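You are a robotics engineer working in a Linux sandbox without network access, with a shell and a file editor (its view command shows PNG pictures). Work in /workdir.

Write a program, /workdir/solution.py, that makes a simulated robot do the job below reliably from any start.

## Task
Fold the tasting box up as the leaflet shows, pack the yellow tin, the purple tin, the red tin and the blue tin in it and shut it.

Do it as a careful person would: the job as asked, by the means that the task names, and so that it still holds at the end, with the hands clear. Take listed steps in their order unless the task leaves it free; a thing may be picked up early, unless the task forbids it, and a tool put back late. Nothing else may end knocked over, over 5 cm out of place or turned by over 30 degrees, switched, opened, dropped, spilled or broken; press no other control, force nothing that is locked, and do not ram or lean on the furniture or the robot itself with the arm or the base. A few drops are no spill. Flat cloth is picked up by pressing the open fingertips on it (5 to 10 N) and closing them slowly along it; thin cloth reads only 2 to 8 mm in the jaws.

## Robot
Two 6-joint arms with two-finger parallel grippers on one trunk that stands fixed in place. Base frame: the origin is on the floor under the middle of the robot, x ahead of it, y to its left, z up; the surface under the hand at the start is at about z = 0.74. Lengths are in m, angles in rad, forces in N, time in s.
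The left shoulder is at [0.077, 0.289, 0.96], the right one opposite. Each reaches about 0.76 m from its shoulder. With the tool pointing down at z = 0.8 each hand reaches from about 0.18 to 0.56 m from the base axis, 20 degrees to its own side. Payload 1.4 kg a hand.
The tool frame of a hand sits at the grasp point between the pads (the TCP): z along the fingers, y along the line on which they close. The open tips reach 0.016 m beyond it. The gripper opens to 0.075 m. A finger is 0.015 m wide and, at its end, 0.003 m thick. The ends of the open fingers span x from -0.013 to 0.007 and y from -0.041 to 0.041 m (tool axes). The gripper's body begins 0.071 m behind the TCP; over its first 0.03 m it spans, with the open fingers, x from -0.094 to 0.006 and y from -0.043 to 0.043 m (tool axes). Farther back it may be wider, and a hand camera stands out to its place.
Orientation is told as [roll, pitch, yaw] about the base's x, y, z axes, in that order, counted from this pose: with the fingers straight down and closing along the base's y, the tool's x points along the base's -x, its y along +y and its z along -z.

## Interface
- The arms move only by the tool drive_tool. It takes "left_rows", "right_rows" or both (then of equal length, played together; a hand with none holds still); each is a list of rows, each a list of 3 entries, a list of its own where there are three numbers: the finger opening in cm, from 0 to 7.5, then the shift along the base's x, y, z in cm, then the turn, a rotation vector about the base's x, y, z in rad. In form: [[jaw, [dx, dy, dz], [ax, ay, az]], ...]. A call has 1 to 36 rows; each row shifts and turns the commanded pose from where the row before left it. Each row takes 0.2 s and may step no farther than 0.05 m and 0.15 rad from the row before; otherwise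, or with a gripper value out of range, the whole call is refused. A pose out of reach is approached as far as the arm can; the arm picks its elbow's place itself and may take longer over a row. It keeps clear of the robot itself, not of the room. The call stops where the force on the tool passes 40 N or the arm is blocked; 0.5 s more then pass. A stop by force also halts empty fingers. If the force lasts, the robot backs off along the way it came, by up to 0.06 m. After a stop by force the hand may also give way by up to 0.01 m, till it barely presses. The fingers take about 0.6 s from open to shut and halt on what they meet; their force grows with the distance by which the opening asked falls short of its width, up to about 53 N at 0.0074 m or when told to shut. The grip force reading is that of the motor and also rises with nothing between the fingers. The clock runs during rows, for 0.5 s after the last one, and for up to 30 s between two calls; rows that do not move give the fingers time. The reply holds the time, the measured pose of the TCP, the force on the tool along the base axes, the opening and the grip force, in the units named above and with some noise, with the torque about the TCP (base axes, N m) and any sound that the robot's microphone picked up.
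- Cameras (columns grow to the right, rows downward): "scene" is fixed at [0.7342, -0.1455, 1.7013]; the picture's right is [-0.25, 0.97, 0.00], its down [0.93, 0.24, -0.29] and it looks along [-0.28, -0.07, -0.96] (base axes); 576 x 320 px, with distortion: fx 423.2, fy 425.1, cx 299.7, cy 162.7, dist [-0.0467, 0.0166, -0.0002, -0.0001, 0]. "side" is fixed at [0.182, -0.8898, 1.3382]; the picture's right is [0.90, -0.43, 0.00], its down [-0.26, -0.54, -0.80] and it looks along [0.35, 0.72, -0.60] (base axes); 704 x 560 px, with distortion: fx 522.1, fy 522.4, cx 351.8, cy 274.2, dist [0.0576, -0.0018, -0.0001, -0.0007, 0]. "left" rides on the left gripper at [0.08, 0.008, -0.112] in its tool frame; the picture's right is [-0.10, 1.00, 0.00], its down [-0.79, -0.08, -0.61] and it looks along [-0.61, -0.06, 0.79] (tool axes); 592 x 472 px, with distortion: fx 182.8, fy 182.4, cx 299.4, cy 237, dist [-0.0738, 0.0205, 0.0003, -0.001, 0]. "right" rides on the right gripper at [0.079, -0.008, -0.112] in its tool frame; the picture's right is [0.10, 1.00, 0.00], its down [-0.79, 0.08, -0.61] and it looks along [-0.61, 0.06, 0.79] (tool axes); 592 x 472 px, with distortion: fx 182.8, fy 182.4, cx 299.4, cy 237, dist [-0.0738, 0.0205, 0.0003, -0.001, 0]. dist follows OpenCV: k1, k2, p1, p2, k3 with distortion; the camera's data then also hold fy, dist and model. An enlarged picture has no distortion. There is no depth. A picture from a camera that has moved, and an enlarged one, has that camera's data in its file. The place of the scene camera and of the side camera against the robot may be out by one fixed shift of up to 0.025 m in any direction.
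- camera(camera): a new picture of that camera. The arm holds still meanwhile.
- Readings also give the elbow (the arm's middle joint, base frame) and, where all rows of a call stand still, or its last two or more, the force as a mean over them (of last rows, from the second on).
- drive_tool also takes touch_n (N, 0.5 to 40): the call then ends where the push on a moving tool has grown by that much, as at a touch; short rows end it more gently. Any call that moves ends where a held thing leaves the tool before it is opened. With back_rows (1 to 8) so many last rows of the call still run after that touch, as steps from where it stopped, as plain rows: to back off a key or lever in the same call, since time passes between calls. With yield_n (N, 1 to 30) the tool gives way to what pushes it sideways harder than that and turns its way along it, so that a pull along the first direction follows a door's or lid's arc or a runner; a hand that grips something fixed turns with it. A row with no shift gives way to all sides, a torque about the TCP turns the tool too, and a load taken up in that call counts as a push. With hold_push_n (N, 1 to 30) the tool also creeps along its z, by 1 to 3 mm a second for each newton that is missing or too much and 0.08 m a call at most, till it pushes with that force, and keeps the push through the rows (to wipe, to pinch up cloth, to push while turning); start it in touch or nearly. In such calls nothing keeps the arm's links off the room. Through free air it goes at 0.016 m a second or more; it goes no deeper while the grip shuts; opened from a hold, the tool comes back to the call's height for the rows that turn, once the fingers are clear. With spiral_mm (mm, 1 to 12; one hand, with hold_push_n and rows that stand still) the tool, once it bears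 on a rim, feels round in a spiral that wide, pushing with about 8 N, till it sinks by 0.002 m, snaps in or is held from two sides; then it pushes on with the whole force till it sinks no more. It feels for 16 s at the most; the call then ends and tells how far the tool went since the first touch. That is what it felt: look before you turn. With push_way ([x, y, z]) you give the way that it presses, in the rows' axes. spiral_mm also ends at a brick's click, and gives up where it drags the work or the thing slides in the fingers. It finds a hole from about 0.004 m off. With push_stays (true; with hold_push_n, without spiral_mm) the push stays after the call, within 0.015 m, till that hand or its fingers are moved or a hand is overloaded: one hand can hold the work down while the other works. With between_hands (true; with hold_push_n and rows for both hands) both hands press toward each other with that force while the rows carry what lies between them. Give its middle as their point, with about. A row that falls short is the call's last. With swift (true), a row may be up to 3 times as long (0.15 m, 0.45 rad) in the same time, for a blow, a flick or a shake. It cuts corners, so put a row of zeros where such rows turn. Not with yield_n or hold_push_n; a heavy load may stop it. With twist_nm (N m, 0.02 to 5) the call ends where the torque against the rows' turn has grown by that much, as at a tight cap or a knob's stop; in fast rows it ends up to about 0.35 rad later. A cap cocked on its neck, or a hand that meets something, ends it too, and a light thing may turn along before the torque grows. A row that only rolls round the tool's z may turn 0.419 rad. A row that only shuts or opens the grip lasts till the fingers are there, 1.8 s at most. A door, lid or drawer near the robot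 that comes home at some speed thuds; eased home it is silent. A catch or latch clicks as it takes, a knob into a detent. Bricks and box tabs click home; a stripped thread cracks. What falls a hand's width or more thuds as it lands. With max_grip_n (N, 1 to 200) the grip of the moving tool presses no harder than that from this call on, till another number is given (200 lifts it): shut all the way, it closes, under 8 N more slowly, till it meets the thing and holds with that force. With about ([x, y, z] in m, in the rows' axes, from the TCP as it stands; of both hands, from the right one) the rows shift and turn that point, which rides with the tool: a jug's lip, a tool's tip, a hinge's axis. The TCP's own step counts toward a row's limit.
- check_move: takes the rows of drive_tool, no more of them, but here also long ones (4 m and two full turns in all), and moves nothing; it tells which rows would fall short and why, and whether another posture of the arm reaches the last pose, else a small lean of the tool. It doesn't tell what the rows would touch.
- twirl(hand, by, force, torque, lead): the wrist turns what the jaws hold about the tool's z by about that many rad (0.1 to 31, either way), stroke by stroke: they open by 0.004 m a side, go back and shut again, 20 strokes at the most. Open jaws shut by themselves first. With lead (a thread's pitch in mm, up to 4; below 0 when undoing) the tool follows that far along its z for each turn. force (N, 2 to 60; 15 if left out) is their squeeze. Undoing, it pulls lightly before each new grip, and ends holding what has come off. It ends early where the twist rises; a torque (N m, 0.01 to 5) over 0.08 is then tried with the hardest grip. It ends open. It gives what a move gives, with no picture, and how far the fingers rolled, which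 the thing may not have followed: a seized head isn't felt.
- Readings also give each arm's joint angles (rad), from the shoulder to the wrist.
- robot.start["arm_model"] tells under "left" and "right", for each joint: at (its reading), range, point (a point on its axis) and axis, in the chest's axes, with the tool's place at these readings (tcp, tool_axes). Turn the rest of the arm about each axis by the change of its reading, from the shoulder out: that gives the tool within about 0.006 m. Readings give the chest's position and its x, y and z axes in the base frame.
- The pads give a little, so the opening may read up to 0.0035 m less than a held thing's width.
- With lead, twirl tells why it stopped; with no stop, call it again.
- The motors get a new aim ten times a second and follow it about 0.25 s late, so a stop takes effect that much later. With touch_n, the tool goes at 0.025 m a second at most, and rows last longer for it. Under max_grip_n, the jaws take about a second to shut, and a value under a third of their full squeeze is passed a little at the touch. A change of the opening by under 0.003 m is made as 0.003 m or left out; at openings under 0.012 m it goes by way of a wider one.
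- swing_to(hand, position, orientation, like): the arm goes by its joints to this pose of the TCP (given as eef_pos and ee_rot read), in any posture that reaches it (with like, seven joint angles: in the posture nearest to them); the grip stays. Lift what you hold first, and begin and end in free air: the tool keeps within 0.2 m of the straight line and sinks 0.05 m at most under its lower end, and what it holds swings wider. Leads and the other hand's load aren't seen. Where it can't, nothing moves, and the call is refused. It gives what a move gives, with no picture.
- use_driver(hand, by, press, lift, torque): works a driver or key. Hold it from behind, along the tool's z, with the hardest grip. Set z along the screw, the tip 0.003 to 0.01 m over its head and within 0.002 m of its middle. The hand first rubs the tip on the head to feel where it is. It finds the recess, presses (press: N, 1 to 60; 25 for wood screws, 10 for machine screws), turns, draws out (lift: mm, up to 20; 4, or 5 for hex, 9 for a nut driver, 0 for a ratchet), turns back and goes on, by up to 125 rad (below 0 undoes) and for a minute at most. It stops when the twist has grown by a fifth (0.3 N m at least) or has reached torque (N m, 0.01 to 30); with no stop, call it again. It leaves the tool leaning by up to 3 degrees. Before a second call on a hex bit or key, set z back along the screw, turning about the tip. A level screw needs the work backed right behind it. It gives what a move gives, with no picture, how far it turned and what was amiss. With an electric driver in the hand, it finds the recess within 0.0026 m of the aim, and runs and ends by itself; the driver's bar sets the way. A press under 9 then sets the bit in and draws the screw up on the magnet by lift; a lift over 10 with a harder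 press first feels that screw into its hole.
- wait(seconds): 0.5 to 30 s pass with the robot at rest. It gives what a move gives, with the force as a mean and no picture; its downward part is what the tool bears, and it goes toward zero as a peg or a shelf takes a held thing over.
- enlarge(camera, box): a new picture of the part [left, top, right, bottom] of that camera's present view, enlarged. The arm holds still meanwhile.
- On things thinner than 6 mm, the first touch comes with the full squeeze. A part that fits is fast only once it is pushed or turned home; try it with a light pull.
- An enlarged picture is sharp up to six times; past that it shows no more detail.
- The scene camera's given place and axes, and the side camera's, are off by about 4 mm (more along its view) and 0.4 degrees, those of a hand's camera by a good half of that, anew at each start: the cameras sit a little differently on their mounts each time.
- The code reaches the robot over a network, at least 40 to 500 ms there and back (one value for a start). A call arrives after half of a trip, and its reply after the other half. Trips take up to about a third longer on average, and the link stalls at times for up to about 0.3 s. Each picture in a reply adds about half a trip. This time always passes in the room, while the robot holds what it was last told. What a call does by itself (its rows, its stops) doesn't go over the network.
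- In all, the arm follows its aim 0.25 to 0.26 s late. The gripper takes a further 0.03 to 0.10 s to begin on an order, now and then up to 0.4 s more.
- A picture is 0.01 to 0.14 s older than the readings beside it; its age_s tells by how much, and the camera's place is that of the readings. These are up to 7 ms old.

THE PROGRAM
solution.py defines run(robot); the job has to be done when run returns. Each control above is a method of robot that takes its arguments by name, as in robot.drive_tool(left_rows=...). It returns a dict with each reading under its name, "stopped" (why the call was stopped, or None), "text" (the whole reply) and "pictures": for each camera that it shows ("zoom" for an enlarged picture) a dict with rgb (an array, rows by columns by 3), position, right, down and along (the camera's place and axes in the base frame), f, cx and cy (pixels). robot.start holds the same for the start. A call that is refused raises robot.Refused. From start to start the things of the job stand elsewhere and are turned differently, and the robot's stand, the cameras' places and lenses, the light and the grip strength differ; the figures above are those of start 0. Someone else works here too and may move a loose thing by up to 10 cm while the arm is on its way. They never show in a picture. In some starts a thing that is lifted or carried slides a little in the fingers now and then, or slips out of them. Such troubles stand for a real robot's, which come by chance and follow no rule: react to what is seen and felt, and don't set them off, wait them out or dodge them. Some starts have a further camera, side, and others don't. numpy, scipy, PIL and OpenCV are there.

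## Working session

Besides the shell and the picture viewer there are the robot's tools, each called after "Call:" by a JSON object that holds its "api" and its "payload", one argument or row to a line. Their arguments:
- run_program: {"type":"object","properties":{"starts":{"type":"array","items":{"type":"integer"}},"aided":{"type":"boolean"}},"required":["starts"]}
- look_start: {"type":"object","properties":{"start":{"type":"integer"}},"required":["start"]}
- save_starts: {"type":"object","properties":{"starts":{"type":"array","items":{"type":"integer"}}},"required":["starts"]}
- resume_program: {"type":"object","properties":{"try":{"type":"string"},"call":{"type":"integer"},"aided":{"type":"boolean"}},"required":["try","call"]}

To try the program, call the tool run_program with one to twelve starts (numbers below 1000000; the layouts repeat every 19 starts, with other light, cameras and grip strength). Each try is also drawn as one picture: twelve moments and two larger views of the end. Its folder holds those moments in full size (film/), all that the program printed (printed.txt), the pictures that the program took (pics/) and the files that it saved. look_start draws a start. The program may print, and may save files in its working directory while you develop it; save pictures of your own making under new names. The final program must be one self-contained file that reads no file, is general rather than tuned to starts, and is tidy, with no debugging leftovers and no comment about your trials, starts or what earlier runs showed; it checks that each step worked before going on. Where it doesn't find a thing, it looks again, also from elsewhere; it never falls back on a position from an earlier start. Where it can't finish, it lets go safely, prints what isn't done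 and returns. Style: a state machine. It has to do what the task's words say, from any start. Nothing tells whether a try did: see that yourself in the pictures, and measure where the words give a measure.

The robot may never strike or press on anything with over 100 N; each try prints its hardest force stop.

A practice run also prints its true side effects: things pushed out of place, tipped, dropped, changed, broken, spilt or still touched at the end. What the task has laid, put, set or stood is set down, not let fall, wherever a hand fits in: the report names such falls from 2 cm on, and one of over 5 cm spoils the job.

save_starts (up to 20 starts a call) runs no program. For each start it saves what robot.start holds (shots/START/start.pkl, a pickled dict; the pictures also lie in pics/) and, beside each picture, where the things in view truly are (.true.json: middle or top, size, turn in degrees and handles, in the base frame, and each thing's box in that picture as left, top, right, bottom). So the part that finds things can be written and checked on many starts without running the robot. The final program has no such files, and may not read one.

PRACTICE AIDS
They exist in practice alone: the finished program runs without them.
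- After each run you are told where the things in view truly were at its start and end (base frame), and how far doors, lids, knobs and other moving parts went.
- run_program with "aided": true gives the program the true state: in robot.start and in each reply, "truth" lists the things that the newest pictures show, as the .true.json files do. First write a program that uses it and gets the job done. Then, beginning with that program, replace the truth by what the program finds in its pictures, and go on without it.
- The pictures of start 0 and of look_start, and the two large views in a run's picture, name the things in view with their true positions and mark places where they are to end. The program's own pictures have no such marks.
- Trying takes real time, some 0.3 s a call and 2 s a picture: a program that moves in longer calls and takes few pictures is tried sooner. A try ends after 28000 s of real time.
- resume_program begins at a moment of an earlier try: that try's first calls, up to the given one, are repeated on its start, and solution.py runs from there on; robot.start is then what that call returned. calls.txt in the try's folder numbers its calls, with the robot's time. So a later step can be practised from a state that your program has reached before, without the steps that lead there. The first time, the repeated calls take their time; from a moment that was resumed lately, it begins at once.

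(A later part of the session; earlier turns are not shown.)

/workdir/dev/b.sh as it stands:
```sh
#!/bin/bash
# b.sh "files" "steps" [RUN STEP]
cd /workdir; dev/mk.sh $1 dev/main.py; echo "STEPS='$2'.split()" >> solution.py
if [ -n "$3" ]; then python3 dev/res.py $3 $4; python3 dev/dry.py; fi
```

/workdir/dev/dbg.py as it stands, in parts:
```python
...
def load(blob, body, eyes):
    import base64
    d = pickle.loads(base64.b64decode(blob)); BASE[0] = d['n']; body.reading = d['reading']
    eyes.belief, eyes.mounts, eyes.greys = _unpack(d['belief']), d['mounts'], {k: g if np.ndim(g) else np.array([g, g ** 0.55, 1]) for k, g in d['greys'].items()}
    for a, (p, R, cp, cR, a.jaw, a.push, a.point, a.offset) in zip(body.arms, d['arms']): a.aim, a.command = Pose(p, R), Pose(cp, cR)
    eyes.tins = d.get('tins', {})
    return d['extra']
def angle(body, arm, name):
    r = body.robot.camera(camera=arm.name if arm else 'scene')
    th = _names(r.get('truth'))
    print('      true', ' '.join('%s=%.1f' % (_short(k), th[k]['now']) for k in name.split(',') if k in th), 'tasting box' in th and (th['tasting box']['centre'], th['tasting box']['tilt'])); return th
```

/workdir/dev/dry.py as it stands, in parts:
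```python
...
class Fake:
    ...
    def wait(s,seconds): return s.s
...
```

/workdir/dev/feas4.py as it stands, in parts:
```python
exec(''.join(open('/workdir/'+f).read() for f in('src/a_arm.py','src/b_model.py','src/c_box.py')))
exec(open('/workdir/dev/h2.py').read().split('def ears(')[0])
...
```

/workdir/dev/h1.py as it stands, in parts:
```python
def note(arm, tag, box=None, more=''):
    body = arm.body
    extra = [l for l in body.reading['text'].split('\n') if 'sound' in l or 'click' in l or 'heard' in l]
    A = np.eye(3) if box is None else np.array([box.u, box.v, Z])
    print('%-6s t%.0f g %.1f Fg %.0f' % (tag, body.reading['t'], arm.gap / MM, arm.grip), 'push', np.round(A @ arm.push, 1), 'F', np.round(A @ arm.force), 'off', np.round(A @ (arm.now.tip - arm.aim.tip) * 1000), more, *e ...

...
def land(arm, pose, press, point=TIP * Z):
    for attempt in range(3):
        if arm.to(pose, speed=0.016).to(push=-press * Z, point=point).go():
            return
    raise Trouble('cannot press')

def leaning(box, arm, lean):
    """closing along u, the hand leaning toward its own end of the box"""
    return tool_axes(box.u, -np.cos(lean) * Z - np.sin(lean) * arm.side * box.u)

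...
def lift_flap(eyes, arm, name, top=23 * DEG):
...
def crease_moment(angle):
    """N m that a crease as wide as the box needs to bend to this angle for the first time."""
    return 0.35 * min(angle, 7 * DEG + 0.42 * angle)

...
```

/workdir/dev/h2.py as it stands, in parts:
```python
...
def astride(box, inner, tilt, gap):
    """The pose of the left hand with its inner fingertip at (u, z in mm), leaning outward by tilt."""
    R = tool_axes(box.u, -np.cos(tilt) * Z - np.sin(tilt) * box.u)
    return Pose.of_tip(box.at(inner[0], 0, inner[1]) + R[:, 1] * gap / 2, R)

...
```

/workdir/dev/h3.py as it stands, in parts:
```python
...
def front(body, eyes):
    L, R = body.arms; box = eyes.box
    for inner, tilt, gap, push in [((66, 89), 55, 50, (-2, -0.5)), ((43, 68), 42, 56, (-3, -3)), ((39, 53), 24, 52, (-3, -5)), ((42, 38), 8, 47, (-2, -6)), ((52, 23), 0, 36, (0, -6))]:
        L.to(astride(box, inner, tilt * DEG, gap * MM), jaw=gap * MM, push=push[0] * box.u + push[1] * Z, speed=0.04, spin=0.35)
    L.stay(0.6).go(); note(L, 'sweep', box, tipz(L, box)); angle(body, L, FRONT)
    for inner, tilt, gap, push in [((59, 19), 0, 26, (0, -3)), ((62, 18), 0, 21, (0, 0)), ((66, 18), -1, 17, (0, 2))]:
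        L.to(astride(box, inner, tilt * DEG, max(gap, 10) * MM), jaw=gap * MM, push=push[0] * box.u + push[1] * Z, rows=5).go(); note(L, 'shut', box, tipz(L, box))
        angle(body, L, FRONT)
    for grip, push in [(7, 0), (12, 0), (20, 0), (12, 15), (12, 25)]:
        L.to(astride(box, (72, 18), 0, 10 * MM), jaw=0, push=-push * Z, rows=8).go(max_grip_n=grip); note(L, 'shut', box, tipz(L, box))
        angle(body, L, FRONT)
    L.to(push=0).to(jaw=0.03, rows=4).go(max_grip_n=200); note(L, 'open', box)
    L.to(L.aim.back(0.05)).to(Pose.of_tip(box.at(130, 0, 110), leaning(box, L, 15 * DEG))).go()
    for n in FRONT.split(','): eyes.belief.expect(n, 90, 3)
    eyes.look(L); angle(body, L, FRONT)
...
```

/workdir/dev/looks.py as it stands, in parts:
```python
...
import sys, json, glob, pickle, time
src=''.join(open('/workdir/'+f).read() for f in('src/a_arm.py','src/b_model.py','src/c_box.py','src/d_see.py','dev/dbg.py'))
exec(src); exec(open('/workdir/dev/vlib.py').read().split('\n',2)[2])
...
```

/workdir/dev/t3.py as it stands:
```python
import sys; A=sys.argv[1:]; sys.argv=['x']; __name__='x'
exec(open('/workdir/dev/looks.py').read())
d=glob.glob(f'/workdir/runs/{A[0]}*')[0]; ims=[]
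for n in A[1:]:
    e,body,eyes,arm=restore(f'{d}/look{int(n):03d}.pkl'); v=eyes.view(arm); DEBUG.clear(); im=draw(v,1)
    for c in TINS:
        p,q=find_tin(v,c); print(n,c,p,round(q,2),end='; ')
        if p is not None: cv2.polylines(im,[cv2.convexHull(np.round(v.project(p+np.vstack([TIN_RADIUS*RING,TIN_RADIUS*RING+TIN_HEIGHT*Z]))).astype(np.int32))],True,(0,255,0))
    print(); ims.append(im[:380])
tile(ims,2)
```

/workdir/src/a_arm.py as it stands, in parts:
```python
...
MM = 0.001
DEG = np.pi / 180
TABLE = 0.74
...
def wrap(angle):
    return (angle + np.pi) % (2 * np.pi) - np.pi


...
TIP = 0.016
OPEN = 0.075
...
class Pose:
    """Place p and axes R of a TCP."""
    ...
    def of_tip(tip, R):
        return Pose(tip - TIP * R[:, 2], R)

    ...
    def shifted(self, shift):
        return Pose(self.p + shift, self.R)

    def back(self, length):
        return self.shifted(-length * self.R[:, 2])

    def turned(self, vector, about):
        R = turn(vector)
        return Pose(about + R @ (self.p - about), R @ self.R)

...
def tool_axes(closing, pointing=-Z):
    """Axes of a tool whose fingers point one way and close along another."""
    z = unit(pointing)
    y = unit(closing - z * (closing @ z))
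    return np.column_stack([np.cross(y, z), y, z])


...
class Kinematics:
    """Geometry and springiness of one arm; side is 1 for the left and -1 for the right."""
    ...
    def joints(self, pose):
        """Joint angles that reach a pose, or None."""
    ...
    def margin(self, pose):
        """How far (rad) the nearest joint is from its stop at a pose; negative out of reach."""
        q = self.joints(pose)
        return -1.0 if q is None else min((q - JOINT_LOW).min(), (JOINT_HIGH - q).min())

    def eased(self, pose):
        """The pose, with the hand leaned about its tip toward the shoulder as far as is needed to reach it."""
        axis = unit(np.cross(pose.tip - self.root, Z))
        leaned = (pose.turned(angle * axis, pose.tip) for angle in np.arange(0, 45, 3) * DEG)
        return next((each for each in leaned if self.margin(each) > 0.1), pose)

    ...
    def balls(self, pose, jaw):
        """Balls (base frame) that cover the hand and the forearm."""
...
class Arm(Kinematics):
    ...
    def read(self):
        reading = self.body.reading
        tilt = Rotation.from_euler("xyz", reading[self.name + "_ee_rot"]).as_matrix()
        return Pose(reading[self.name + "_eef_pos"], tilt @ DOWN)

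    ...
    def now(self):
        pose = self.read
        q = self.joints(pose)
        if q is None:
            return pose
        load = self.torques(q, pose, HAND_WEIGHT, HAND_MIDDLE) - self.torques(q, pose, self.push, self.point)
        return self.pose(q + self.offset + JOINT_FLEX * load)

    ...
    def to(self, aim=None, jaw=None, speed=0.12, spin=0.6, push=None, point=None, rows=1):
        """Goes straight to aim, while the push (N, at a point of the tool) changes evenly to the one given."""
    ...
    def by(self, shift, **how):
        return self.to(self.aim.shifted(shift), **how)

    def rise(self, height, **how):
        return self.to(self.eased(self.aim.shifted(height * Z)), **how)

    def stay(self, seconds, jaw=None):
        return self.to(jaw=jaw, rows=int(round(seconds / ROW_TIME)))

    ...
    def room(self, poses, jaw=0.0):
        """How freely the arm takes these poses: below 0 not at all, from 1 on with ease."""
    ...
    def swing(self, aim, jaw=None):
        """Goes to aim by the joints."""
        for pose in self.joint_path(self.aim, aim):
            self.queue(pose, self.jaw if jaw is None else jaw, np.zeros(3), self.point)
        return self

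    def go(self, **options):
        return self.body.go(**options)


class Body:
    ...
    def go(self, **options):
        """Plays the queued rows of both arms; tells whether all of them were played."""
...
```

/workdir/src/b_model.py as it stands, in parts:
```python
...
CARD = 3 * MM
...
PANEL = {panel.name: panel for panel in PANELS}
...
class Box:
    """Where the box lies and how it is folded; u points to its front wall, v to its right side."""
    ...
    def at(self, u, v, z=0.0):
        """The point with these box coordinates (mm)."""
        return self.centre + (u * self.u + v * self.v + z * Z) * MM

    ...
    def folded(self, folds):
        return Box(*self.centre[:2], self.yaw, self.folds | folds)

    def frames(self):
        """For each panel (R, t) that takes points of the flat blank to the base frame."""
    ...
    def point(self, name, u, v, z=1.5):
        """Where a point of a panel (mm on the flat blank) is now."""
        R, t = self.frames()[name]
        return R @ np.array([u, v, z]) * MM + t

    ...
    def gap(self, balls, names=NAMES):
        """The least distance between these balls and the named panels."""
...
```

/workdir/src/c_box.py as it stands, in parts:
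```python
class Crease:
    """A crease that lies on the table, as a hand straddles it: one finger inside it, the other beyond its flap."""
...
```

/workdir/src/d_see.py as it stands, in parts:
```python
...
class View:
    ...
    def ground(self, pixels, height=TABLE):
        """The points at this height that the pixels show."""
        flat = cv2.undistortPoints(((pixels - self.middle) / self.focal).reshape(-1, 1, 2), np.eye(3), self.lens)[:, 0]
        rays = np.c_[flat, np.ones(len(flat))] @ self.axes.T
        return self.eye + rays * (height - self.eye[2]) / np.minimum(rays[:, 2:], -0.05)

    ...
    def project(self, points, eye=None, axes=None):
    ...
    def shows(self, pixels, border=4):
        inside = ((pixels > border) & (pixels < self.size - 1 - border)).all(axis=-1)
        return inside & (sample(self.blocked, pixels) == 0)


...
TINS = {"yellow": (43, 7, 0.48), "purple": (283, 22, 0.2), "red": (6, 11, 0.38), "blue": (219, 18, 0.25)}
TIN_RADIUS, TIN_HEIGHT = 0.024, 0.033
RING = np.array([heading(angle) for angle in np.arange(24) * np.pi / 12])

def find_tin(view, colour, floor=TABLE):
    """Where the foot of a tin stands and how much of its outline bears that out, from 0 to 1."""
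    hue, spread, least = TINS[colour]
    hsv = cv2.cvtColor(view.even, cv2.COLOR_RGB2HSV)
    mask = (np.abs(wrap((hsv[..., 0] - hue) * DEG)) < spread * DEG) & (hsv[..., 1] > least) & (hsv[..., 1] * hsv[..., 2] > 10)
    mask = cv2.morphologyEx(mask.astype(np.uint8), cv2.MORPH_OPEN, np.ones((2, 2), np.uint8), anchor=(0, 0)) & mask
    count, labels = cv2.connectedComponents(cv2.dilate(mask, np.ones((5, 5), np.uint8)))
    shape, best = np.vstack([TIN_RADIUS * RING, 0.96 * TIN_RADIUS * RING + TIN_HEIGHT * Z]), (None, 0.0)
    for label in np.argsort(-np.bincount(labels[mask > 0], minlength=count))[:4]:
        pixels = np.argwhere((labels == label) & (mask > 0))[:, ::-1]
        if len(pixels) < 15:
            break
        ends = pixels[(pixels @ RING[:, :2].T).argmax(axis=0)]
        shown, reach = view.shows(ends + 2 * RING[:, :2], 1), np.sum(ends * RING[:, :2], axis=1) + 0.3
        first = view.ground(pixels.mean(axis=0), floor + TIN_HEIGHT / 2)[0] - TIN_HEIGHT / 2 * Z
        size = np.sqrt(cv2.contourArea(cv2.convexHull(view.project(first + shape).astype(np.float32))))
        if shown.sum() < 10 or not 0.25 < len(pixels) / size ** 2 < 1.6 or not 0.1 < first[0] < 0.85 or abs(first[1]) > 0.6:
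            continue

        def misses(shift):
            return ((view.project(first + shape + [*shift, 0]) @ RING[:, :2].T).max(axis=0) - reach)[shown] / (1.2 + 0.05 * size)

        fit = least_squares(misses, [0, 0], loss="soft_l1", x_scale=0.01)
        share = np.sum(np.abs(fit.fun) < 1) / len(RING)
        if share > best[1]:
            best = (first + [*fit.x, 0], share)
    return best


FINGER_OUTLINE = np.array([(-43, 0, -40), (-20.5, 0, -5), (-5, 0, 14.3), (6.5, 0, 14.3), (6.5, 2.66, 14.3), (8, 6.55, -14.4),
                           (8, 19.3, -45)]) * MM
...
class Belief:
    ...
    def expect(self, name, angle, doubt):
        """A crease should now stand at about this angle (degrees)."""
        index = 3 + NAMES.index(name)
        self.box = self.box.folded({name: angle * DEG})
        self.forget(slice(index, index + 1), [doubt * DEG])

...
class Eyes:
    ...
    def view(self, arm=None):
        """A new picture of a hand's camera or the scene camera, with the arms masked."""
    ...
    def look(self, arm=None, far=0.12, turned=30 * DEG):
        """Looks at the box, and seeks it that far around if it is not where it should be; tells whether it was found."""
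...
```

View /workdir/dev/m.png

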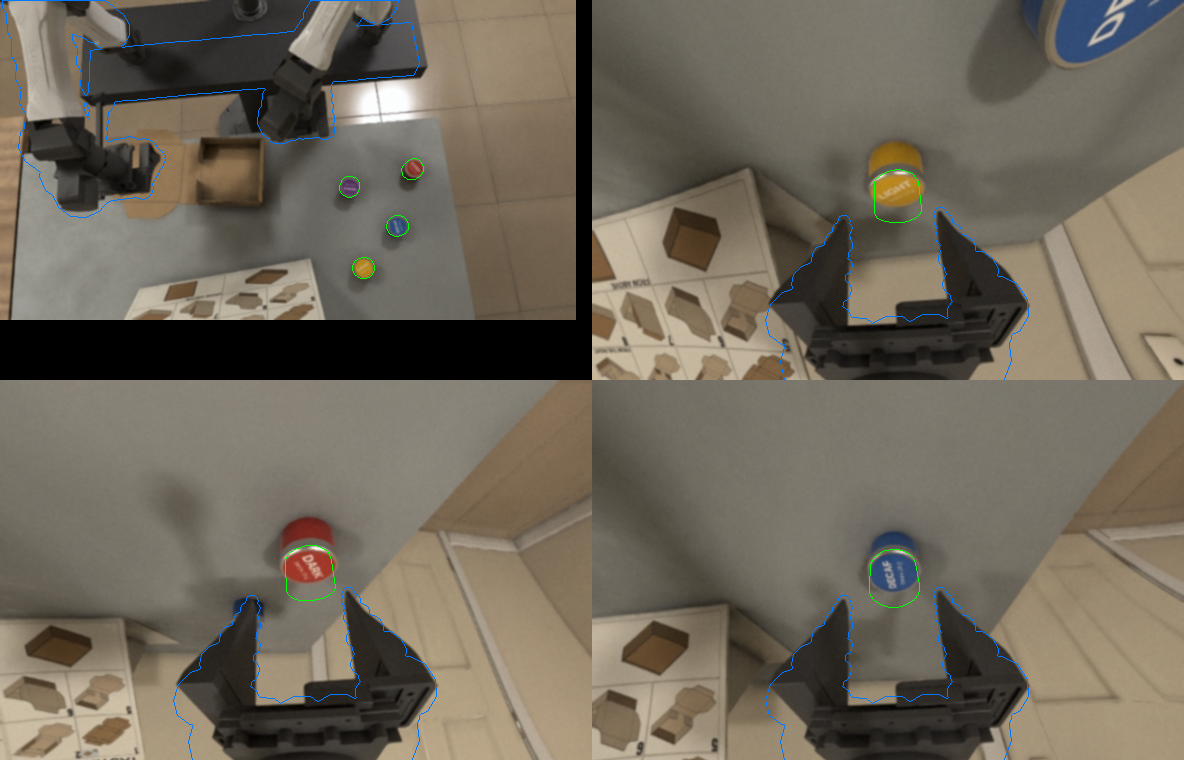

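```bash
cd /workdir && python3 - <<'EOF'
s=open('src/d_see.py').read()
a=s.index('def find_tin'); b=s.index('FINGER_OUTLINE =')
s=s[:a]+'''def find_tin(view, colour, floor=TABLE):
    """Where the foot of a tin stands and how much of its outline bears that out, from 0 to 1."""
    hue, spread, least = TINS[colour]
    hsv = cv2.cvtColor(view.even, cv2.COLOR_RGB2HSV)
    mask = (np.abs(wrap((hsv[..., 0] - hue) * DEG)) < spread * DEG) & (hsv[..., 1] > least) & (hsv[..., 1] * hsv[..., 2] > 10)
    _, labels, stats, middles = cv2.connectedComponentsWithStats(mask.astype(np.uint8))
    coloured = np.argwhere((labels > 0) & (stats[labels, cv2.CC_STAT_AREA] > 4))[:, ::-1]
    shape, best = np.vstack([0.023 * RING, 0.023 * RING + 0.025 * Z, 0.022 * RING + TIN_HEIGHT * Z]), (None, 0.0)
    for label in 1 + np.argsort(-stats[1:, cv2.CC_STAT_AREA])[:5]:
        first = view.ground(middles[label], floor + TIN_HEIGHT / 2)[0] - TIN_HEIGHT / 2 * Z
        size = np.sqrt(cv2.contourArea(cv2.convexHull(view.project(first + shape).astype(np.float32))))
        pixels = coloured[np.linalg.norm(coloured - middles[label], axis=1) < 1.1 * size]
        if not max(15, 0.25 * size ** 2) < len(pixels) < 1.6 * size ** 2 or not 0.1 < first[0] < 0.85 or abs(first[1]) > 0.6:
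            continue
        ends = pixels[(pixels @ RING[:, :2].T).argmax(axis=0)]
        shown, reach = view.shows(ends + 2 * RING[:, :2], 1), np.sum(ends * RING[:, :2], axis=1) + 0.3

        def misses(shift):
            return ((view.project(first + shape + [*shift, 0]) @ RING[:, :2].T).max(axis=0) - reach) * shown / (1.2 + 0.05 * size)

        fit = least_squares(misses, [0, 0], loss="soft_l1", x_scale=0.01)
        share = np.mean(shown & (np.abs(fit.fun) < 1))
        if share > best[1]:
            best = (first + [*fit.x, 0], share)
    return best


'''+s[b:]
open('src/d_see.py','w').write(s)
EOF
python3 dev/t3.py 046 27 29 31 33 35
cat > dev/h5.py <<'EOF'
LID = 'back wall,lid,tuck,left wing,right wing,left back ear,right back ear'
def hold_front(body, eyes):
    L = body.left
    L.to(astride(eyes.box, (63, 70), 0, 0.03), jaw=0.03).to(astride(eyes.box, (63, 39), 0, 0.03), speed=0.05).stay(1.2, jaw=0).go(max_grip_n=40)
    note(L, 'front'); L.to(L.aim.shifted((L.now.tip - L.aim.tip) * [1, 1, 0]), push=-10 * Z).go()

def raise_lid(body, eyes):
    L, R = body.arms
    hold_front(body, eyes)
    lift_flap(eyes, R, 'tuck', 38 * DEG); box = eyes.box
    def under(angle, radius, lean=50):
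        return Pose.of_tip(box.at(-81.5 - radius * np.cos(angle * DEG), 0, 1.5 + radius * np.sin(angle * DEG)), leaning(box, R, lean * DEG))
    R.swing(under(14, 270, 40), jaw=0).to(under(2.5, 261, 42), speed=0.08).go(max_grip_n=10)
    land(R, under(0, 260, 42), 2); note(R, 'down', box)
    R.to(under(0.2, 236, 45), push=-Z + box.u, speed=0.04)
    spiral = [(8, 224), (20, 222), (32, 218), (45, 208), (60, 190), (72, 150), (82, 105), (93, 70)]
    for a, r in spiral:
        R.to(under(a, r), push=crease_moment(0.9 * a * DEG) / (r * MM) * (np.sin(a * DEG) * box.u + np.cos(a * DEG) * Z), speed=0.07)
    R.stay(2.4).go(); note(R, 'up', box); angle(body, None, LID)
    for a, r in [(82, 105), (70, 150), (52, 200), (48, 280)]:
        R.to(under(a, r), push=0)
    R.to(under(62, 310, 20), jaw=OPEN).go(max_grip_n=200)
    eyes.belief.expect('back wall', 50, 8); eyes.belief.expect('lid', 18, 8); eyes.belief.expect('tuck', 15, 4); eyes.look(R)

def wing_pose(box, name, angle, flip, lean):
    panel = PANEL[name]; up = PANEL[panel.parent].out
    F, t = box.folded({name: angle}).frames()[name]
    tip = panel.crease + 0.029 * panel.out + 0.026 * up
    return Pose.of_tip(F @ tip + t, F @ tool_axes(flip * Z, -up - np.tan(lean) * panel.out))

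def wings(body, eyes):
    R = body.right; top = 157 * DEG
    for name in ('left wing', 'right wing'):
        for stroke in range(3):
            box = eyes.box; rest = box.folds[name]
            if rest > 88 * DEG:
                break
            def reach(way):
                first, flip, lean = way; last, least = rest, 1
                for a in np.linspace(first, top, 16):
                    pose = wing_pose(box, name, a, flip, lean)
                    merit = min(R.room([pose, pose.back(0.04)] if a == first else [pose], 0.02), 1 + box.gap(R.balls(pose, CARD), ['lid']) / 0.004)
                    if merit < 0.1:
                        break
                    last, least = a, min(least, merit)
                return last + 0.2 * least - 0.5 * (first - rest) - 0.1 * abs(lean - 12 * DEG), last, least
            way = max([(rest + f * DEG, flip, l * DEG) for f in (0, 15, 30) for l in (0, 12, 24, 36) for flip in (1, -1)], key=reach)
            _, last, least = reach(way); print(name, 'from %.0f flip %d lean %.0f to %.0f merit %.1f' % (way[0] / DEG, way[1], way[2] / DEG, last / DEG, least))
            def start():
                return Pose.of_tip(wing_pose(eyes.box, name, eyes.box.folds[name], *way[1:]).tip, wing_pose(eyes.box, name, *way).R)
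            R.swing(R.eased(start().back(0.10)), jaw=0.06).to(R.eased(start().back(0.045))).go(max_grip_n=200); eyes.look(R)
            R.to(R.eased(start().back(0.04))).to(start(), speed=0.06).go()
            R.to(wing_pose(eyes.box, name, *way), jaw=0, rows=6).go(max_grip_n=200); note(R, 'pinch')
            for a in np.linspace(way[0], last, int((last - way[0]) / (7 * DEG)) + 2)[1:]:
                R.to(wing_pose(eyes.box, name, a, *way[1:]), spin=9)
            R.stay(4).go(); note(R, 'top', box); angle(body, None, LID)
            rest = 0.65 * (last - 12 * DEG)
            for a in np.linspace(last, rest, 7)[1:]:
                R.to(wing_pose(eyes.box, name, a, *way[1:]), spin=0.7)
            R.stay(0.4, jaw=0.04).to(R.eased(R.aim.back(0.10))).go()
            eyes.belief.expect(name, rest / DEG, 8)
            for n in ('back wall', 'lid', 'tuck'): eyes.belief.expect(n, eyes.box.folds[n] / DEG, 3)
            eyes.look(R)

def tuck_pose(box):
    F, t = box.frames()['tuck']; panel = PANEL['tuck']
    return Pose.of_tip(F @ (panel.crease + 0.018 * panel.out) + t, F @ tool_axes(Z, -panel.out))

def tuck(body, eyes):
    R = body.right
    R.swing(tuck_pose(eyes.box).back(0.07), jaw=0.06).go(); eyes.look(R); box = eyes.box
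    R.to(tuck_pose(box).back(0.04)).to(tuck_pose(box), speed=0.06).stay(1.2, jaw=0).go(max_grip_n=40); note(R, 'pinch')
    names = ('back wall', 'lid', 'tuck'); first = np.array([box.folds[n] for n in names])
    top = np.array([first[0] - 14 * DEG, first[1] - 14 * DEG, 114 * DEG]); rest = np.array([first[0], first[1], 66 * DEG])
    def sweep_(a, b, n):
        for t in np.arange(1, n + 1) / n:
            R.to(tuck_pose(box.folded(dict(zip(names, a + t * (b - a))))), spin=0.5)
    sweep_(first, top, 12); R.stay(4).go(); note(R, 'top', box); angle(body, None, LID)
    sweep_(top, rest, 6); R.stay(0.4, jaw=0.04).to(R.aim.back(0.045)).rise(0.04).swing(Pose.of_tip(box.at(-230, 0, 260), leaning(box, R, 10 * DEG))).go(max_grip_n=200)
    eyes.belief.expect('tuck', 66, 8)
    for n in ('back wall', 'lid'): eyes.belief.expect(n, eyes.box.folds[n] / DEG, 4)
    eyes.look(R)
EOF
dev/b.sh "dev/h1.py dev/h2.py dev/h3.py dev/h4.py dev/h5.py" "pack raise_lid wings tuck" 046 pack | cut -c1-170 | grep -v '^\(pinch\|top\)'
```

```text
27 yellow [0.626 0.223 0.74 ] 1.0; 27 purple [0.424 0.215 0.74 ] 1.0; 27 red [0.395 0.382 0.74 ] 0.96; 27 blue [0.533 0.321 0.74 ] 1.0; 
29 yellow [0.625 0.228 0.74 ] 1.0; 29 purple None 0.0; 29 red None 0.0; 29 blue None 0.0; 
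31 yellow [ 0.383 -0.108  0.74 ] 0.79; 31 purple [0.424 0.218 0.74 ] 1.0; 31 red [0.392 0.386 0.74 ] 1.0; 31 blue [0.529 0.322 0.74 ] 0.92; 
33 yellow None 0.0; 33 purple None 0.0; 33 red [0.387 0.388 0.74 ] 1.0; 33 blue [0.523 0.326 0.74 ] 0.5; 
35 yellow None 0.0; 35 purple None 0.0; 35 red None 0.0; 35 blue [0.529 0.323 0.74 ] 1.0; 
/workdir/runs/046_start7 445.9
209 445.9 s drive_tool
210 446.2 s camera
front  t449 g 3.0 Fg 10 push [0. 0. 0.] F [ 1.  0. -0.] off [-0.  0. -0.] 
up     t481 g 3.0 Fg 10 push [ 3.7  0.  -0.2] F [ 1.  0. -0.] off [0. 0. 0.] 
!! right [ 0.33  -0.346  0.95 ] [-0.039  0.131  0.287] [-0.564  0.491  1.563  1.574  0.757 -0.657]
!! right [ 0.335 -0.305  1.015] [-0.007  0.136  0.22 ] [-0.224  0.209  1.434  1.542  0.346 -0.128]
SAVED raise_lid t485.6
left wing from 0 flip 1 lean 0 to 126 merit 0.6
left wing from 89 flip -1 lean 36 to 157 merit 0.1
!! right [ 0.389 -0.218  1.   ] [-0.004  0.132  0.121] [0.149 0.435 1.159 1.539 0.1   0.324]
!! right [ 0.393 -0.206  1.   ] [-0.045  0.131  0.108] [0.179 0.459 1.12  1.58  0.024 0.714]
!! right [ 0.402 -0.197  0.998] [-0.087  0.131  0.099] [ 0.209  0.483  1.081  1.622 -0.051  1.104]
!! right [ 0.411 -0.193  0.997] [-0.118  0.13   0.072] [ 0.232  0.502  1.051  1.653 -0.108  1.397]
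!! right [ 0.422 -0.192  0.996] [-0.148  0.13   0.051] [ 0.255  0.52   1.022  1.683 -0.165  1.689]
!! right [ 0.434 -0.194  0.995] [-0.179  0.129  0.048] [ 0.277  0.538  0.993  1.714 -0.222  1.982]
!! right [ 0.433 -0.199  0.977] [-0.06   0.131  0.039] [ 0.267  0.485  1.146  1.595 -0.223  1.971]
right wing from 15 flip -1 lean 24 to 157 merit 0.5
SAVED wings t550.8
!! right [ 0.336 -0.297  0.884] [0.021 0.124 0.011] [ 0.427  0.718  1.592  1.514 -0.821  0.838]
!! right [ 0.337 -0.282  0.9  ] [-0.065  0.124 -0.002] [ 0.459  0.716  1.52   1.6   -0.792  0.863]
!! right [ 0.338 -0.271  0.91 ] [-0.078  0.125 -0.005] [ 0.469  0.682  1.488  1.613 -0.747  0.832]
SAVED tuck t573.9

dry: calls 38 pics 16 t 574
```

```bash
cd /workdir && python3 - <<'EOF'
s=open('src/a_arm.py').read()
s=s.replace('''        leaned = (pose.turned(angle * axis, pose.tip) for angle in np.arange(0, 45, 3) * DEG)
        return next((each for each in leaned if self.margin(each) > 0.1), pose)''','''        leaned = [pose.turned(angle * axis, pose.tip) for angle in np.arange(0, 45, 3) * DEG]
        margins = np.array([self.margin(each) for each in leaned])
        return leaned[np.argmax(margins >= min(0.1, margins.max() - 0.02))]''')
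open('src/a_arm.py','w').write(s)
s=open('dev/h5.py').read()
s=s.replace("R.to(under(62, 310, 20), jaw=OPEN)","R.to(R.eased(under(62, 310, 20)), jaw=OPEN)")
s=s.replace("F @ tool_axes(Z, -panel.out))\n","F @ tool_axes(Z, -panel.out - 0.3 * Y))\n")
s=s.replace('''    R = body.right
    R.swing(tuck_pose(eyes.box).back(0.07), jaw=0.06)''','''    L, R = body.arms; box = eyes.box
    L.to(push=0).stay(0.4, jaw=0.03).by(0.035 * Z).to(astride(box, (72, 62), 50 * DEG, 0), jaw=0).go(max_grip_n=10)
    land(L, astride(box, (72, 47), 50 * DEG, 0), 10); note(L, 'top', box)
    R.swing(R.eased(tuck_pose(eyes.box).back(0.07)), jaw=0.06)''')
s=s.replace("R.to(tuck_pose(box).back(0.04))","R.to(R.eased(tuck_pose(box).back(0.04)))").replace(".to(R.aim.back(0.045)).rise(0.04).swing(Pose.of_tip(box.at(-230, 0, 260), leaning(box, R, 10 * DEG)))",".to(R.eased(R.aim.back(0.045))).rise(0.04).swing(R.eased(Pose.of_tip(box.at(-230, 0, 270), leaning(box, R, 10 * DEG))))")
s+='''
def shut(body, eyes):
    L, R = body.arms; box = eyes.box; gap = 0.07
    upper, lower = np.array([0, gap / 2, TIP]), np.array([0, -gap / 2, TIP])
    def behind(wall, lid, lean, off=0):
        R_ = leaning(box, R, lean * DEG)
        return Pose.of_tip(box.folded({'back wall': wall * DEG, 'lid': lid * DEG}).point('lid', -193.5, 0, -off) - R_[:, 1] * gap / 2, R_)
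    wall, lid = box.folds['back wall'] / DEG, box.folds['lid'] / DEG
    R.to(R.eased(Pose.of_tip(box.at(-290, 0, 220), leaning(box, R, 40 * DEG))), jaw=gap).to(behind(wall, lid, 55, 50).back(0.03)).to(behind(wall, lid, 55, 8))
    for w, l, lean, push in [(65, 22, 52, (1.5, 0)), (80, 30, 50, (2.2, -0.8)), (88, 42, 43, (2, -1.6)), (90, 55, 37, (1.7, -2.5)), (90, 66, 33, (1.4, -3.2))]:
        R.to(behind(w, l, lean), push=push[0] * box.u + push[1] * Z, point=upper, speed=0.04)
    R.go(max_grip_n=200); note(R, 'lid', box); angle(body, None, LID)
    L.to(push=0).to(L.aim.back(0.04)).to(astride(box, (108, 104), 55 * DEG, 0)).go()
    eyes.belief.expect('back wall', 89, 2); eyes.belief.expect('lid', 66, 5); eyes.belief.expect('tuck', box.folds['tuck'] / DEG, 4); eyes.look(L); box = eyes.box
    def against(lid, tuck, off=0):
        R_ = leaning(box, L, 55 * DEG)
        return Pose.of_tip(box.folded({'back wall': 90 * DEG, 'lid': lid * DEG, 'tuck': tuck * DEG}).point('tuck', -313.5, 0, -off), R_)
    lid, rest = box.folds['lid'] / DEG, box.folds['tuck'] / DEG
    L.to(against(lid, rest, 10)).to(against(lid, rest), speed=0.03)
    L.go()
    for l, t, push in [(69, 80, 3), (70, 94, 6), (71, 108, 9), (77, 104, 8)]:
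        L.to(against(l, t), push=-push * box.u - 1.5 * Z, rows=5); R.to(push=0.85 * push * box.u - 3 * Z, point=(upper + 2 * lower) / 3, rows=5).go()
        note(L, 'tuck', box); note(R, 'back', box); angle(body, L, LID)
    R.to(behind(90, 78, 27), push=6 * box.u - 6 * Z, point=0.5 * upper + 0.5 * lower, rows=4).go()
    L.to(L.aim.back(0.012), push=0, rows=5).to(L.aim.back(0.03)); R.to(push=-6 * Z + box.u, point=upper, rows=5).go(); angle(body, L, LID)
    R.to(behind(90, 90, 15), push=-15 * Z, rows=10).go(); note(R, 'back', box); angle(body, L, LID)
    L.rise(0.03).to(astride(box, (58, 70), 25 * DEG, 0)).go(); land(L, astride(box, (58, 53), 25 * DEG, 0), 10); note(L, 'press', box); angle(body, L, LID)
    L.to(push=-25 * Z).stay(3).go(); note(L, 'press', box); angle(body, L, LID)
    for arm in body.arms: arm.to(push=0).to(arm.aim.back(0.03), speed=0.04).rise(0.06)
    body.go(); angle(body, L, LID); body.robot.wait(seconds=10); angle(body, L, LID)
'''
open('dev/h5.py','w').write(s)
EOF
dev/b.sh "dev/h1.py dev/h2.py dev/h3.py dev/h4.py dev/h5.py" "pack raise_lid wings tuck shut" 046 pack | cut -c1-170 | grep -v '^\(pinch\|top\|back\|tuck\|press\)'
```

```text
/workdir/runs/046_start7 445.9
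209 445.9 s drive_tool
210 446.2 s camera
front  t449 g 3.0 Fg 10 push [0. 0. 0.] F [ 1.  0. -0.] off [-0.  0. -0.] 
up     t481 g 3.0 Fg 10 push [ 3.7  0.  -0.2] F [ 1.  0. -0.] off [0. 0. 0.] 
!! right [ 0.33  -0.346  0.95 ] [-0.039  0.131  0.287] [-0.564  0.491  1.563  1.574  0.757 -0.657]
SAVED raise_lid t485.6
left wing from 0 flip 1 lean 0 to 126 merit 0.6
left wing from 89 flip -1 lean 36 to 157 merit 0.1
right wing from 15 flip -1 lean 24 to 157 merit 0.5
SAVED wings t551.0
SAVED tuck t576.7
lid    t584 g 70.0 Fg 10 push [ 1.4  0.  -3.2] F [ 1.  0. -0.] off [-0.  0.  0.] 
dry: calls 54 pics 28 t 610
```

Call:
{"api": "resume_program", "payload": {
  "try": "046_start7",
  "call": 210,
  "aided": true
}}

```text
start 7: the program crashed; ended at 540 s after 66 calls; force stops 0; side effects: tasting box front is still touched; tasting box inner is still touched; picture: runs/047_start7/film.png
truly, at the start (base frame, m): tasting box middle [0.398, -0.071, 0.741], turned 160.0 degrees; tin middle [0.63, 0.222, 0.756], turned 114.0 degrees; tasting box inside top [0.397, -0.072, 0.743], turned 160.0 degrees; tin middle [0.432, 0.213, 0.756], turned -101.0 degrees; tin middle [0.398, 0.382, 0.756], turned 32.0 degrees; tin middle [0.54, 0.317, 0.756], turned -172.0 degrees; tasting box right side middle [0.297, -0.034, 0.741], turned to -0.0 degrees (shut 90.0, open 0.0); tasting box right back ear middle [0.261, -0.134, 0.741], turned to 0.0 degrees (shut 90.0, open 0.0); tasting box right front ear middle [0.334, 0.067, 0.741], turned to -0.0 degrees (shut 90.0, open 0.0); tasting box back wall middle [0.361, -0.171, 0.741], turned to -0.0 degrees (shut 90.0, open 0.0); tasting box front wall middle [0.434, 0.03, 0.741], turned to -0.0 degrees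 (shut 90.0, open 0.0); tasting box right lid wing middle [0.235, -0.237, 0.741], turned to 0.0 degrees (shut 90.0, open 0.0); tasting box wall top middle [0.444, 0.056, 0.741], turned to -0.0 degrees (shut 90.0, open 0.0); tasting box inner wall middle [0.453, 0.083, 0.741], turned to -0.0 degrees (shut 90.0, open 0.0); tasting box lid middle [0.327, -0.267, 0.741], turned to -0.0 degrees (shut 90.0, open 0.0); tasting box left side middle [0.498, -0.107, 0.741], turned to -0.0 degrees (shut 90.0, open 0.0)
truly, at the end (base frame, m): tasting box middle [0.363, -0.082, 0.741], turned 174.0 degrees; tin middle [0.39, -0.114, 0.759], turned 81.0 degrees; tasting box inside top [0.363, -0.084, 0.743], turned 174.0 degrees; tin middle [0.327, -0.113, 0.759], turned -76.0 degrees; tin middle [0.395, -0.061, 0.759], turned 60.0 degrees; tin middle [0.333, -0.049, 0.759], turned 134.0 degrees; tasting box wall top middle [0.371, -0.004, 0.791], turned to 93.1 degrees (shut 90.0, open 0.0); tasting box front wall middle [0.372, -0.001, 0.767], turned to 89.6 degrees (shut 90.0, open 0.0); tasting box inner wall middle [0.371, -0.008, 0.766], turned to 87.4 degrees (shut 90.0, open 0.0); tasting box right front ear middle [0.319, 0.001, 0.766], turned to 89.6 degrees (shut 90.0, open 0.0); tasting box left side middle [0.444, -0.091, 0.767], turned to 90.0 degrees (shut 90.0, open 0.0); tasting box right side middle [0.282, -0.074, 0.767], turned to 90.1 degrees (shut 90.0, open 0.0); tasting box lid middle [0.34, -0.289, 0.741], turned to 0.0 degrees (shut 90.0, open 0.0); tasting box lid flap middle [0.33, -0.386, 0.742], turned to 0.0 degrees (shut 90.0, open 0.0); tasting box left lid wing middle [0.436, -0.303, 0.742], turned to 0.0 degrees (shut 90.0, open 0.0); tasting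 box left back ear middle [0.407, -0.168, 0.766], turned to 84.7 degrees (shut 90.0, open 0.0)
truly, parts that move: tasting box right side turns from 90 (shut) to 0 (open) degrees: -0 at the start, -0 to 90.1 on the way, 90.1 at the end; tasting box right back ear turns from 90 (shut) to 0 (open) degrees: 0 at the start, 0 to 84.2 on the way, 84.2 at the end; tasting box right front ear turns from 90 (shut) to 0 (open) degrees: -0 at the start, -0 to 89.6 on the way, 89.6 at the end; tasting box back wall turns from 90 (shut) to 0 (open) degrees: -0 at the start, -0 to -0 on the way, -0 at the end; tasting box front wall turns from 90 (shut) to 0 (open) degrees: -0 at the start, -0 to 89.6 on the way, 89.6 at the end; tasting box right lid wing turns from 90 (shut) to 0 (open) degrees: 0 at the start, 0 to 0 on the way, 0 at the end; tasting box wall top turns from 90 (shut) to 0 (open) degrees: -0 at the start, -0 to 93.4 on the way, 93.1 at the end; tasting box inner wall turns from 90 (shut) to 0 (open) degrees: -0 at the start, -0 to 87.4 on the way, 87.4 at the end
front  t450 g 8.9 Fg 37 push [0. 0. 0.] F [1. 0. 0.] off [ 1. -0.  2.] 
  look38 r q0.85 0.357 -0.081 84 err -6 1 0 tilt 0 
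down   t458 a 39.3 z 25.7 psi -15.3 g 70.7 Fg 0 F 1 -1
  look39 r q0.85 0.358 -0.081 84 err -5 1 0 tilt 0 t=-3~3/0
down   t480 a 38.7 z 25.9 psi -15.2 g 71.0 Fg 0 F 0 1
  look40 r q0.86 0.358 -0.081 84 err -5 1 0 tilt 0 t=-3~3/0
down   t502 a 40.3 z 27.5 psi -14.9 g 70.7 Fg 0 F -1 1
  look41 r q0.85 0.359 -0.081 84 err -4 1 0 tilt 0 t=-4~3/0
down   t524 a 40.5 z 27.5 psi -14.8 g 71.0 Fg 0 F 0 0
Traceback (most recent call last):
  File "solution.py", line 1486, in run
    step(body, eyes); save(step.__name__, body, eyes)
    ~~~~^^^^^^^^^^^^
  File "solution.py", line 1374, in raise_lid
    lift_flap(eyes, R, 'tuck', 38 * DEG); box = eyes.box
    ~~~~~~~~~^^^^^^^^^^^^^^^^^^^^^^^^^^^
  File "solution.py", line 1124, in lift_flap
    raise Trouble(name)
<run_path>.Trouble: tuck
```

```bash
cd /workdir && python3 - <<'EOF'
exec(open('/workdir/dev/vlib.py').read()); exec(open('src/c_box.py').read())
K=Kinematics(-1); box=Box(0.358,-0.081,84*DEG); cr=Crease(box.at(-284.5,0),-box.u,0.0428,-1)
for h in (0.07,0.011,0.002):
    P=cr.pose(0.019,h,-3*DEG,0.07); print(P.tip,K.joints(P),K.margin(P))
e=pickle.load(open('runs/047_start7/look039.pkl','rb')); print(e['reading']['text'][:900]); print(e['reading']['right_joint angles'])
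EOF
ls runs/047_start7/film | head -20
```

```text
[ 0.327 -0.38   0.808] [-0.295  0.37   2.038  0.743  0.051 -0.19 ] 0.7920092191693551
[ 0.327 -0.38   0.749] [-0.295  0.521  2.107  0.524  0.051 -0.19 ] 0.9470522504579875
[ 0.327 -0.38   0.74 ] [-0.295  0.547  2.113  0.492  0.051 -0.19 ] 0.9412942974143745
t: 474.7
left_eef_pos: [0.3707, -0.011, 0.7959]
left_ee_rot: [-0.047, 0.0, -0.092]
left_wrist_force: [-1.0, -0.8, 9.0]
left_ft_torque: [-0.02, 0.0, 0.03]
left_finger_gap: 0.0089
left_grip_force: 37.4
left_joint angles: [0.714, 0.918, 0.0, 1.232, 0.963, 1.534, 0.621]
left_elbow: [0.234, 0.15, 1.12]
right_eef_pos: [0.3635, -0.3382, 0.8696]
right_ee_rot: [0.297, -0.08, -0.091]
right_wrist_force: [0.0, 0.2, 1.3]
right_ft_torque: [0.02, 0.0, 0.04]
right_finger_gap: 0.0751
right_grip_force: 0.1
right_joint angles: [-0.264, 0.346, 0.0, 1.885, 0.885, 1.265, -0.182]
right_elbow: [0.1661, -0.3291, 1.2081]
right joints allow a turn about the tool's z of: [2.269, -1.92]
chest position: [-0.0002, -0.0, 0.9601]
chest axes: [[1.0, 0.0, 0.0001], [0.0, 1.0, 0.0], [-0.0001, 0.0, 1.0]]
[-0.264, 0.346, 0.0, 1.885, 0.885, 1.265, -0.182]
00_349s.png
01_370s.png
02_391s.png
03_391s.png
04_414s.png
05_436s.png
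06_460s.png
07_485s.png
08_511s.png
09_511s.png
10_539s.png
11_540s.png
```

View /workdir/runs/047_start7/film.png

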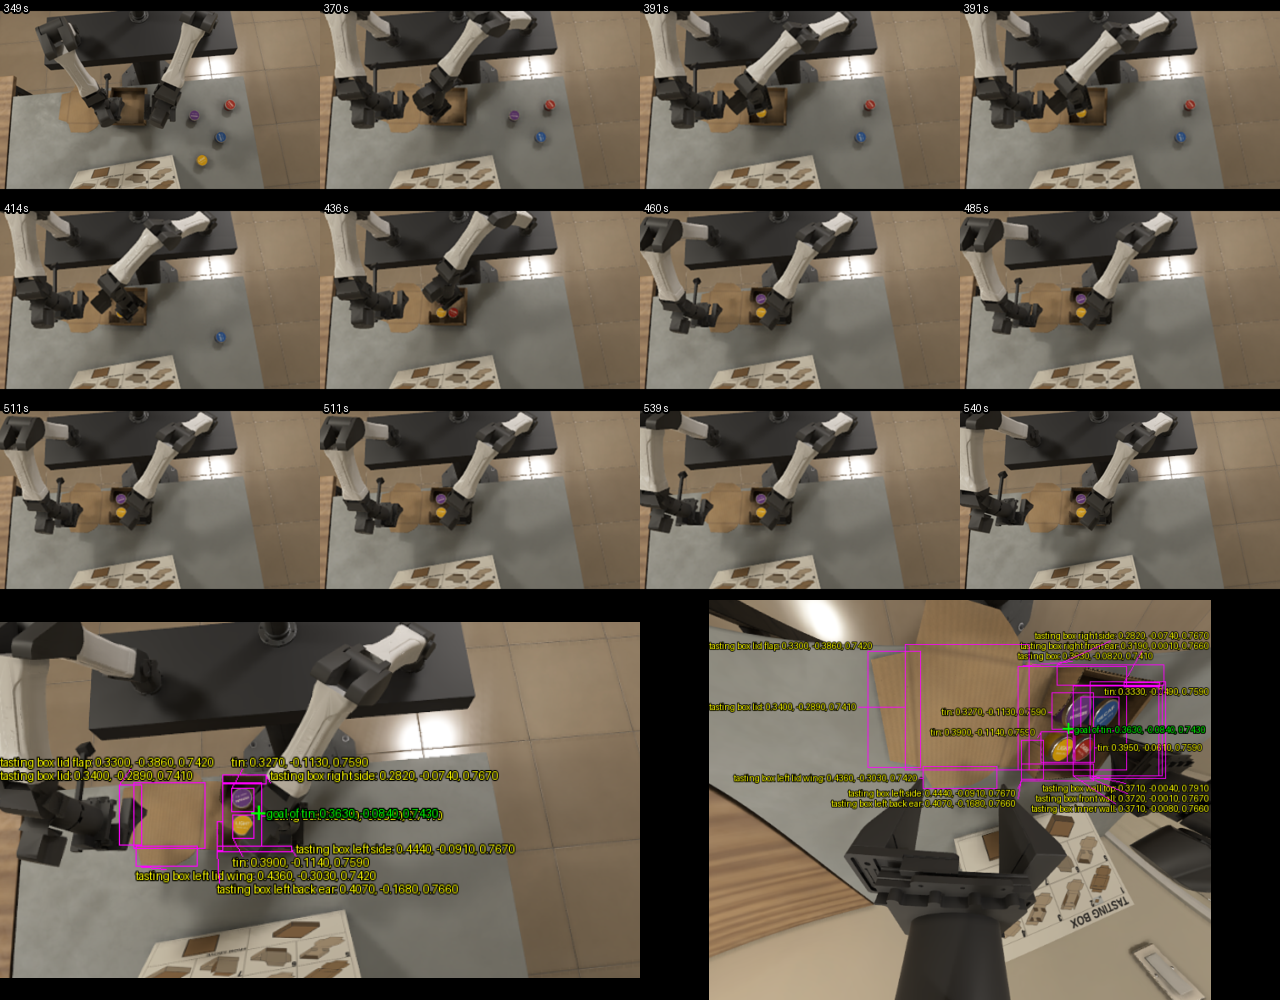

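```bash
cd /workdir && python3 - <<'EOF'
import pickle
for f in ('041_start7/save_sweep','044_start7/save_front','042_start7/save_front','043_start7/save_front'):
    d=pickle.load(open(f'runs/{f}.pkl','rb')); r=d['reading']; print(f,r['right_wrist_force'],r['right_eef_pos'],r['right_ee_rot'])
EOF
```

```text
041_start7/save_sweep [-0.2, 1.3, 23.9] [0.3392, -0.1089, 0.7556] [0.375, -0.016, -0.079]
044_start7/save_front [-0.3, -0.1, 2.2] [0.3428, -0.105, 0.7602] [0.396, -0.021, -0.086]
042_start7/save_front [-0.3, 0.9, 1.4] [0.3435, -0.1048, 0.7614] [0.398, -0.025, -0.087]
043_start7/save_front [0.1, 0.0, 25.0] [0.3398, -0.1089, 0.7557] [0.375, -0.018, -0.078]
```

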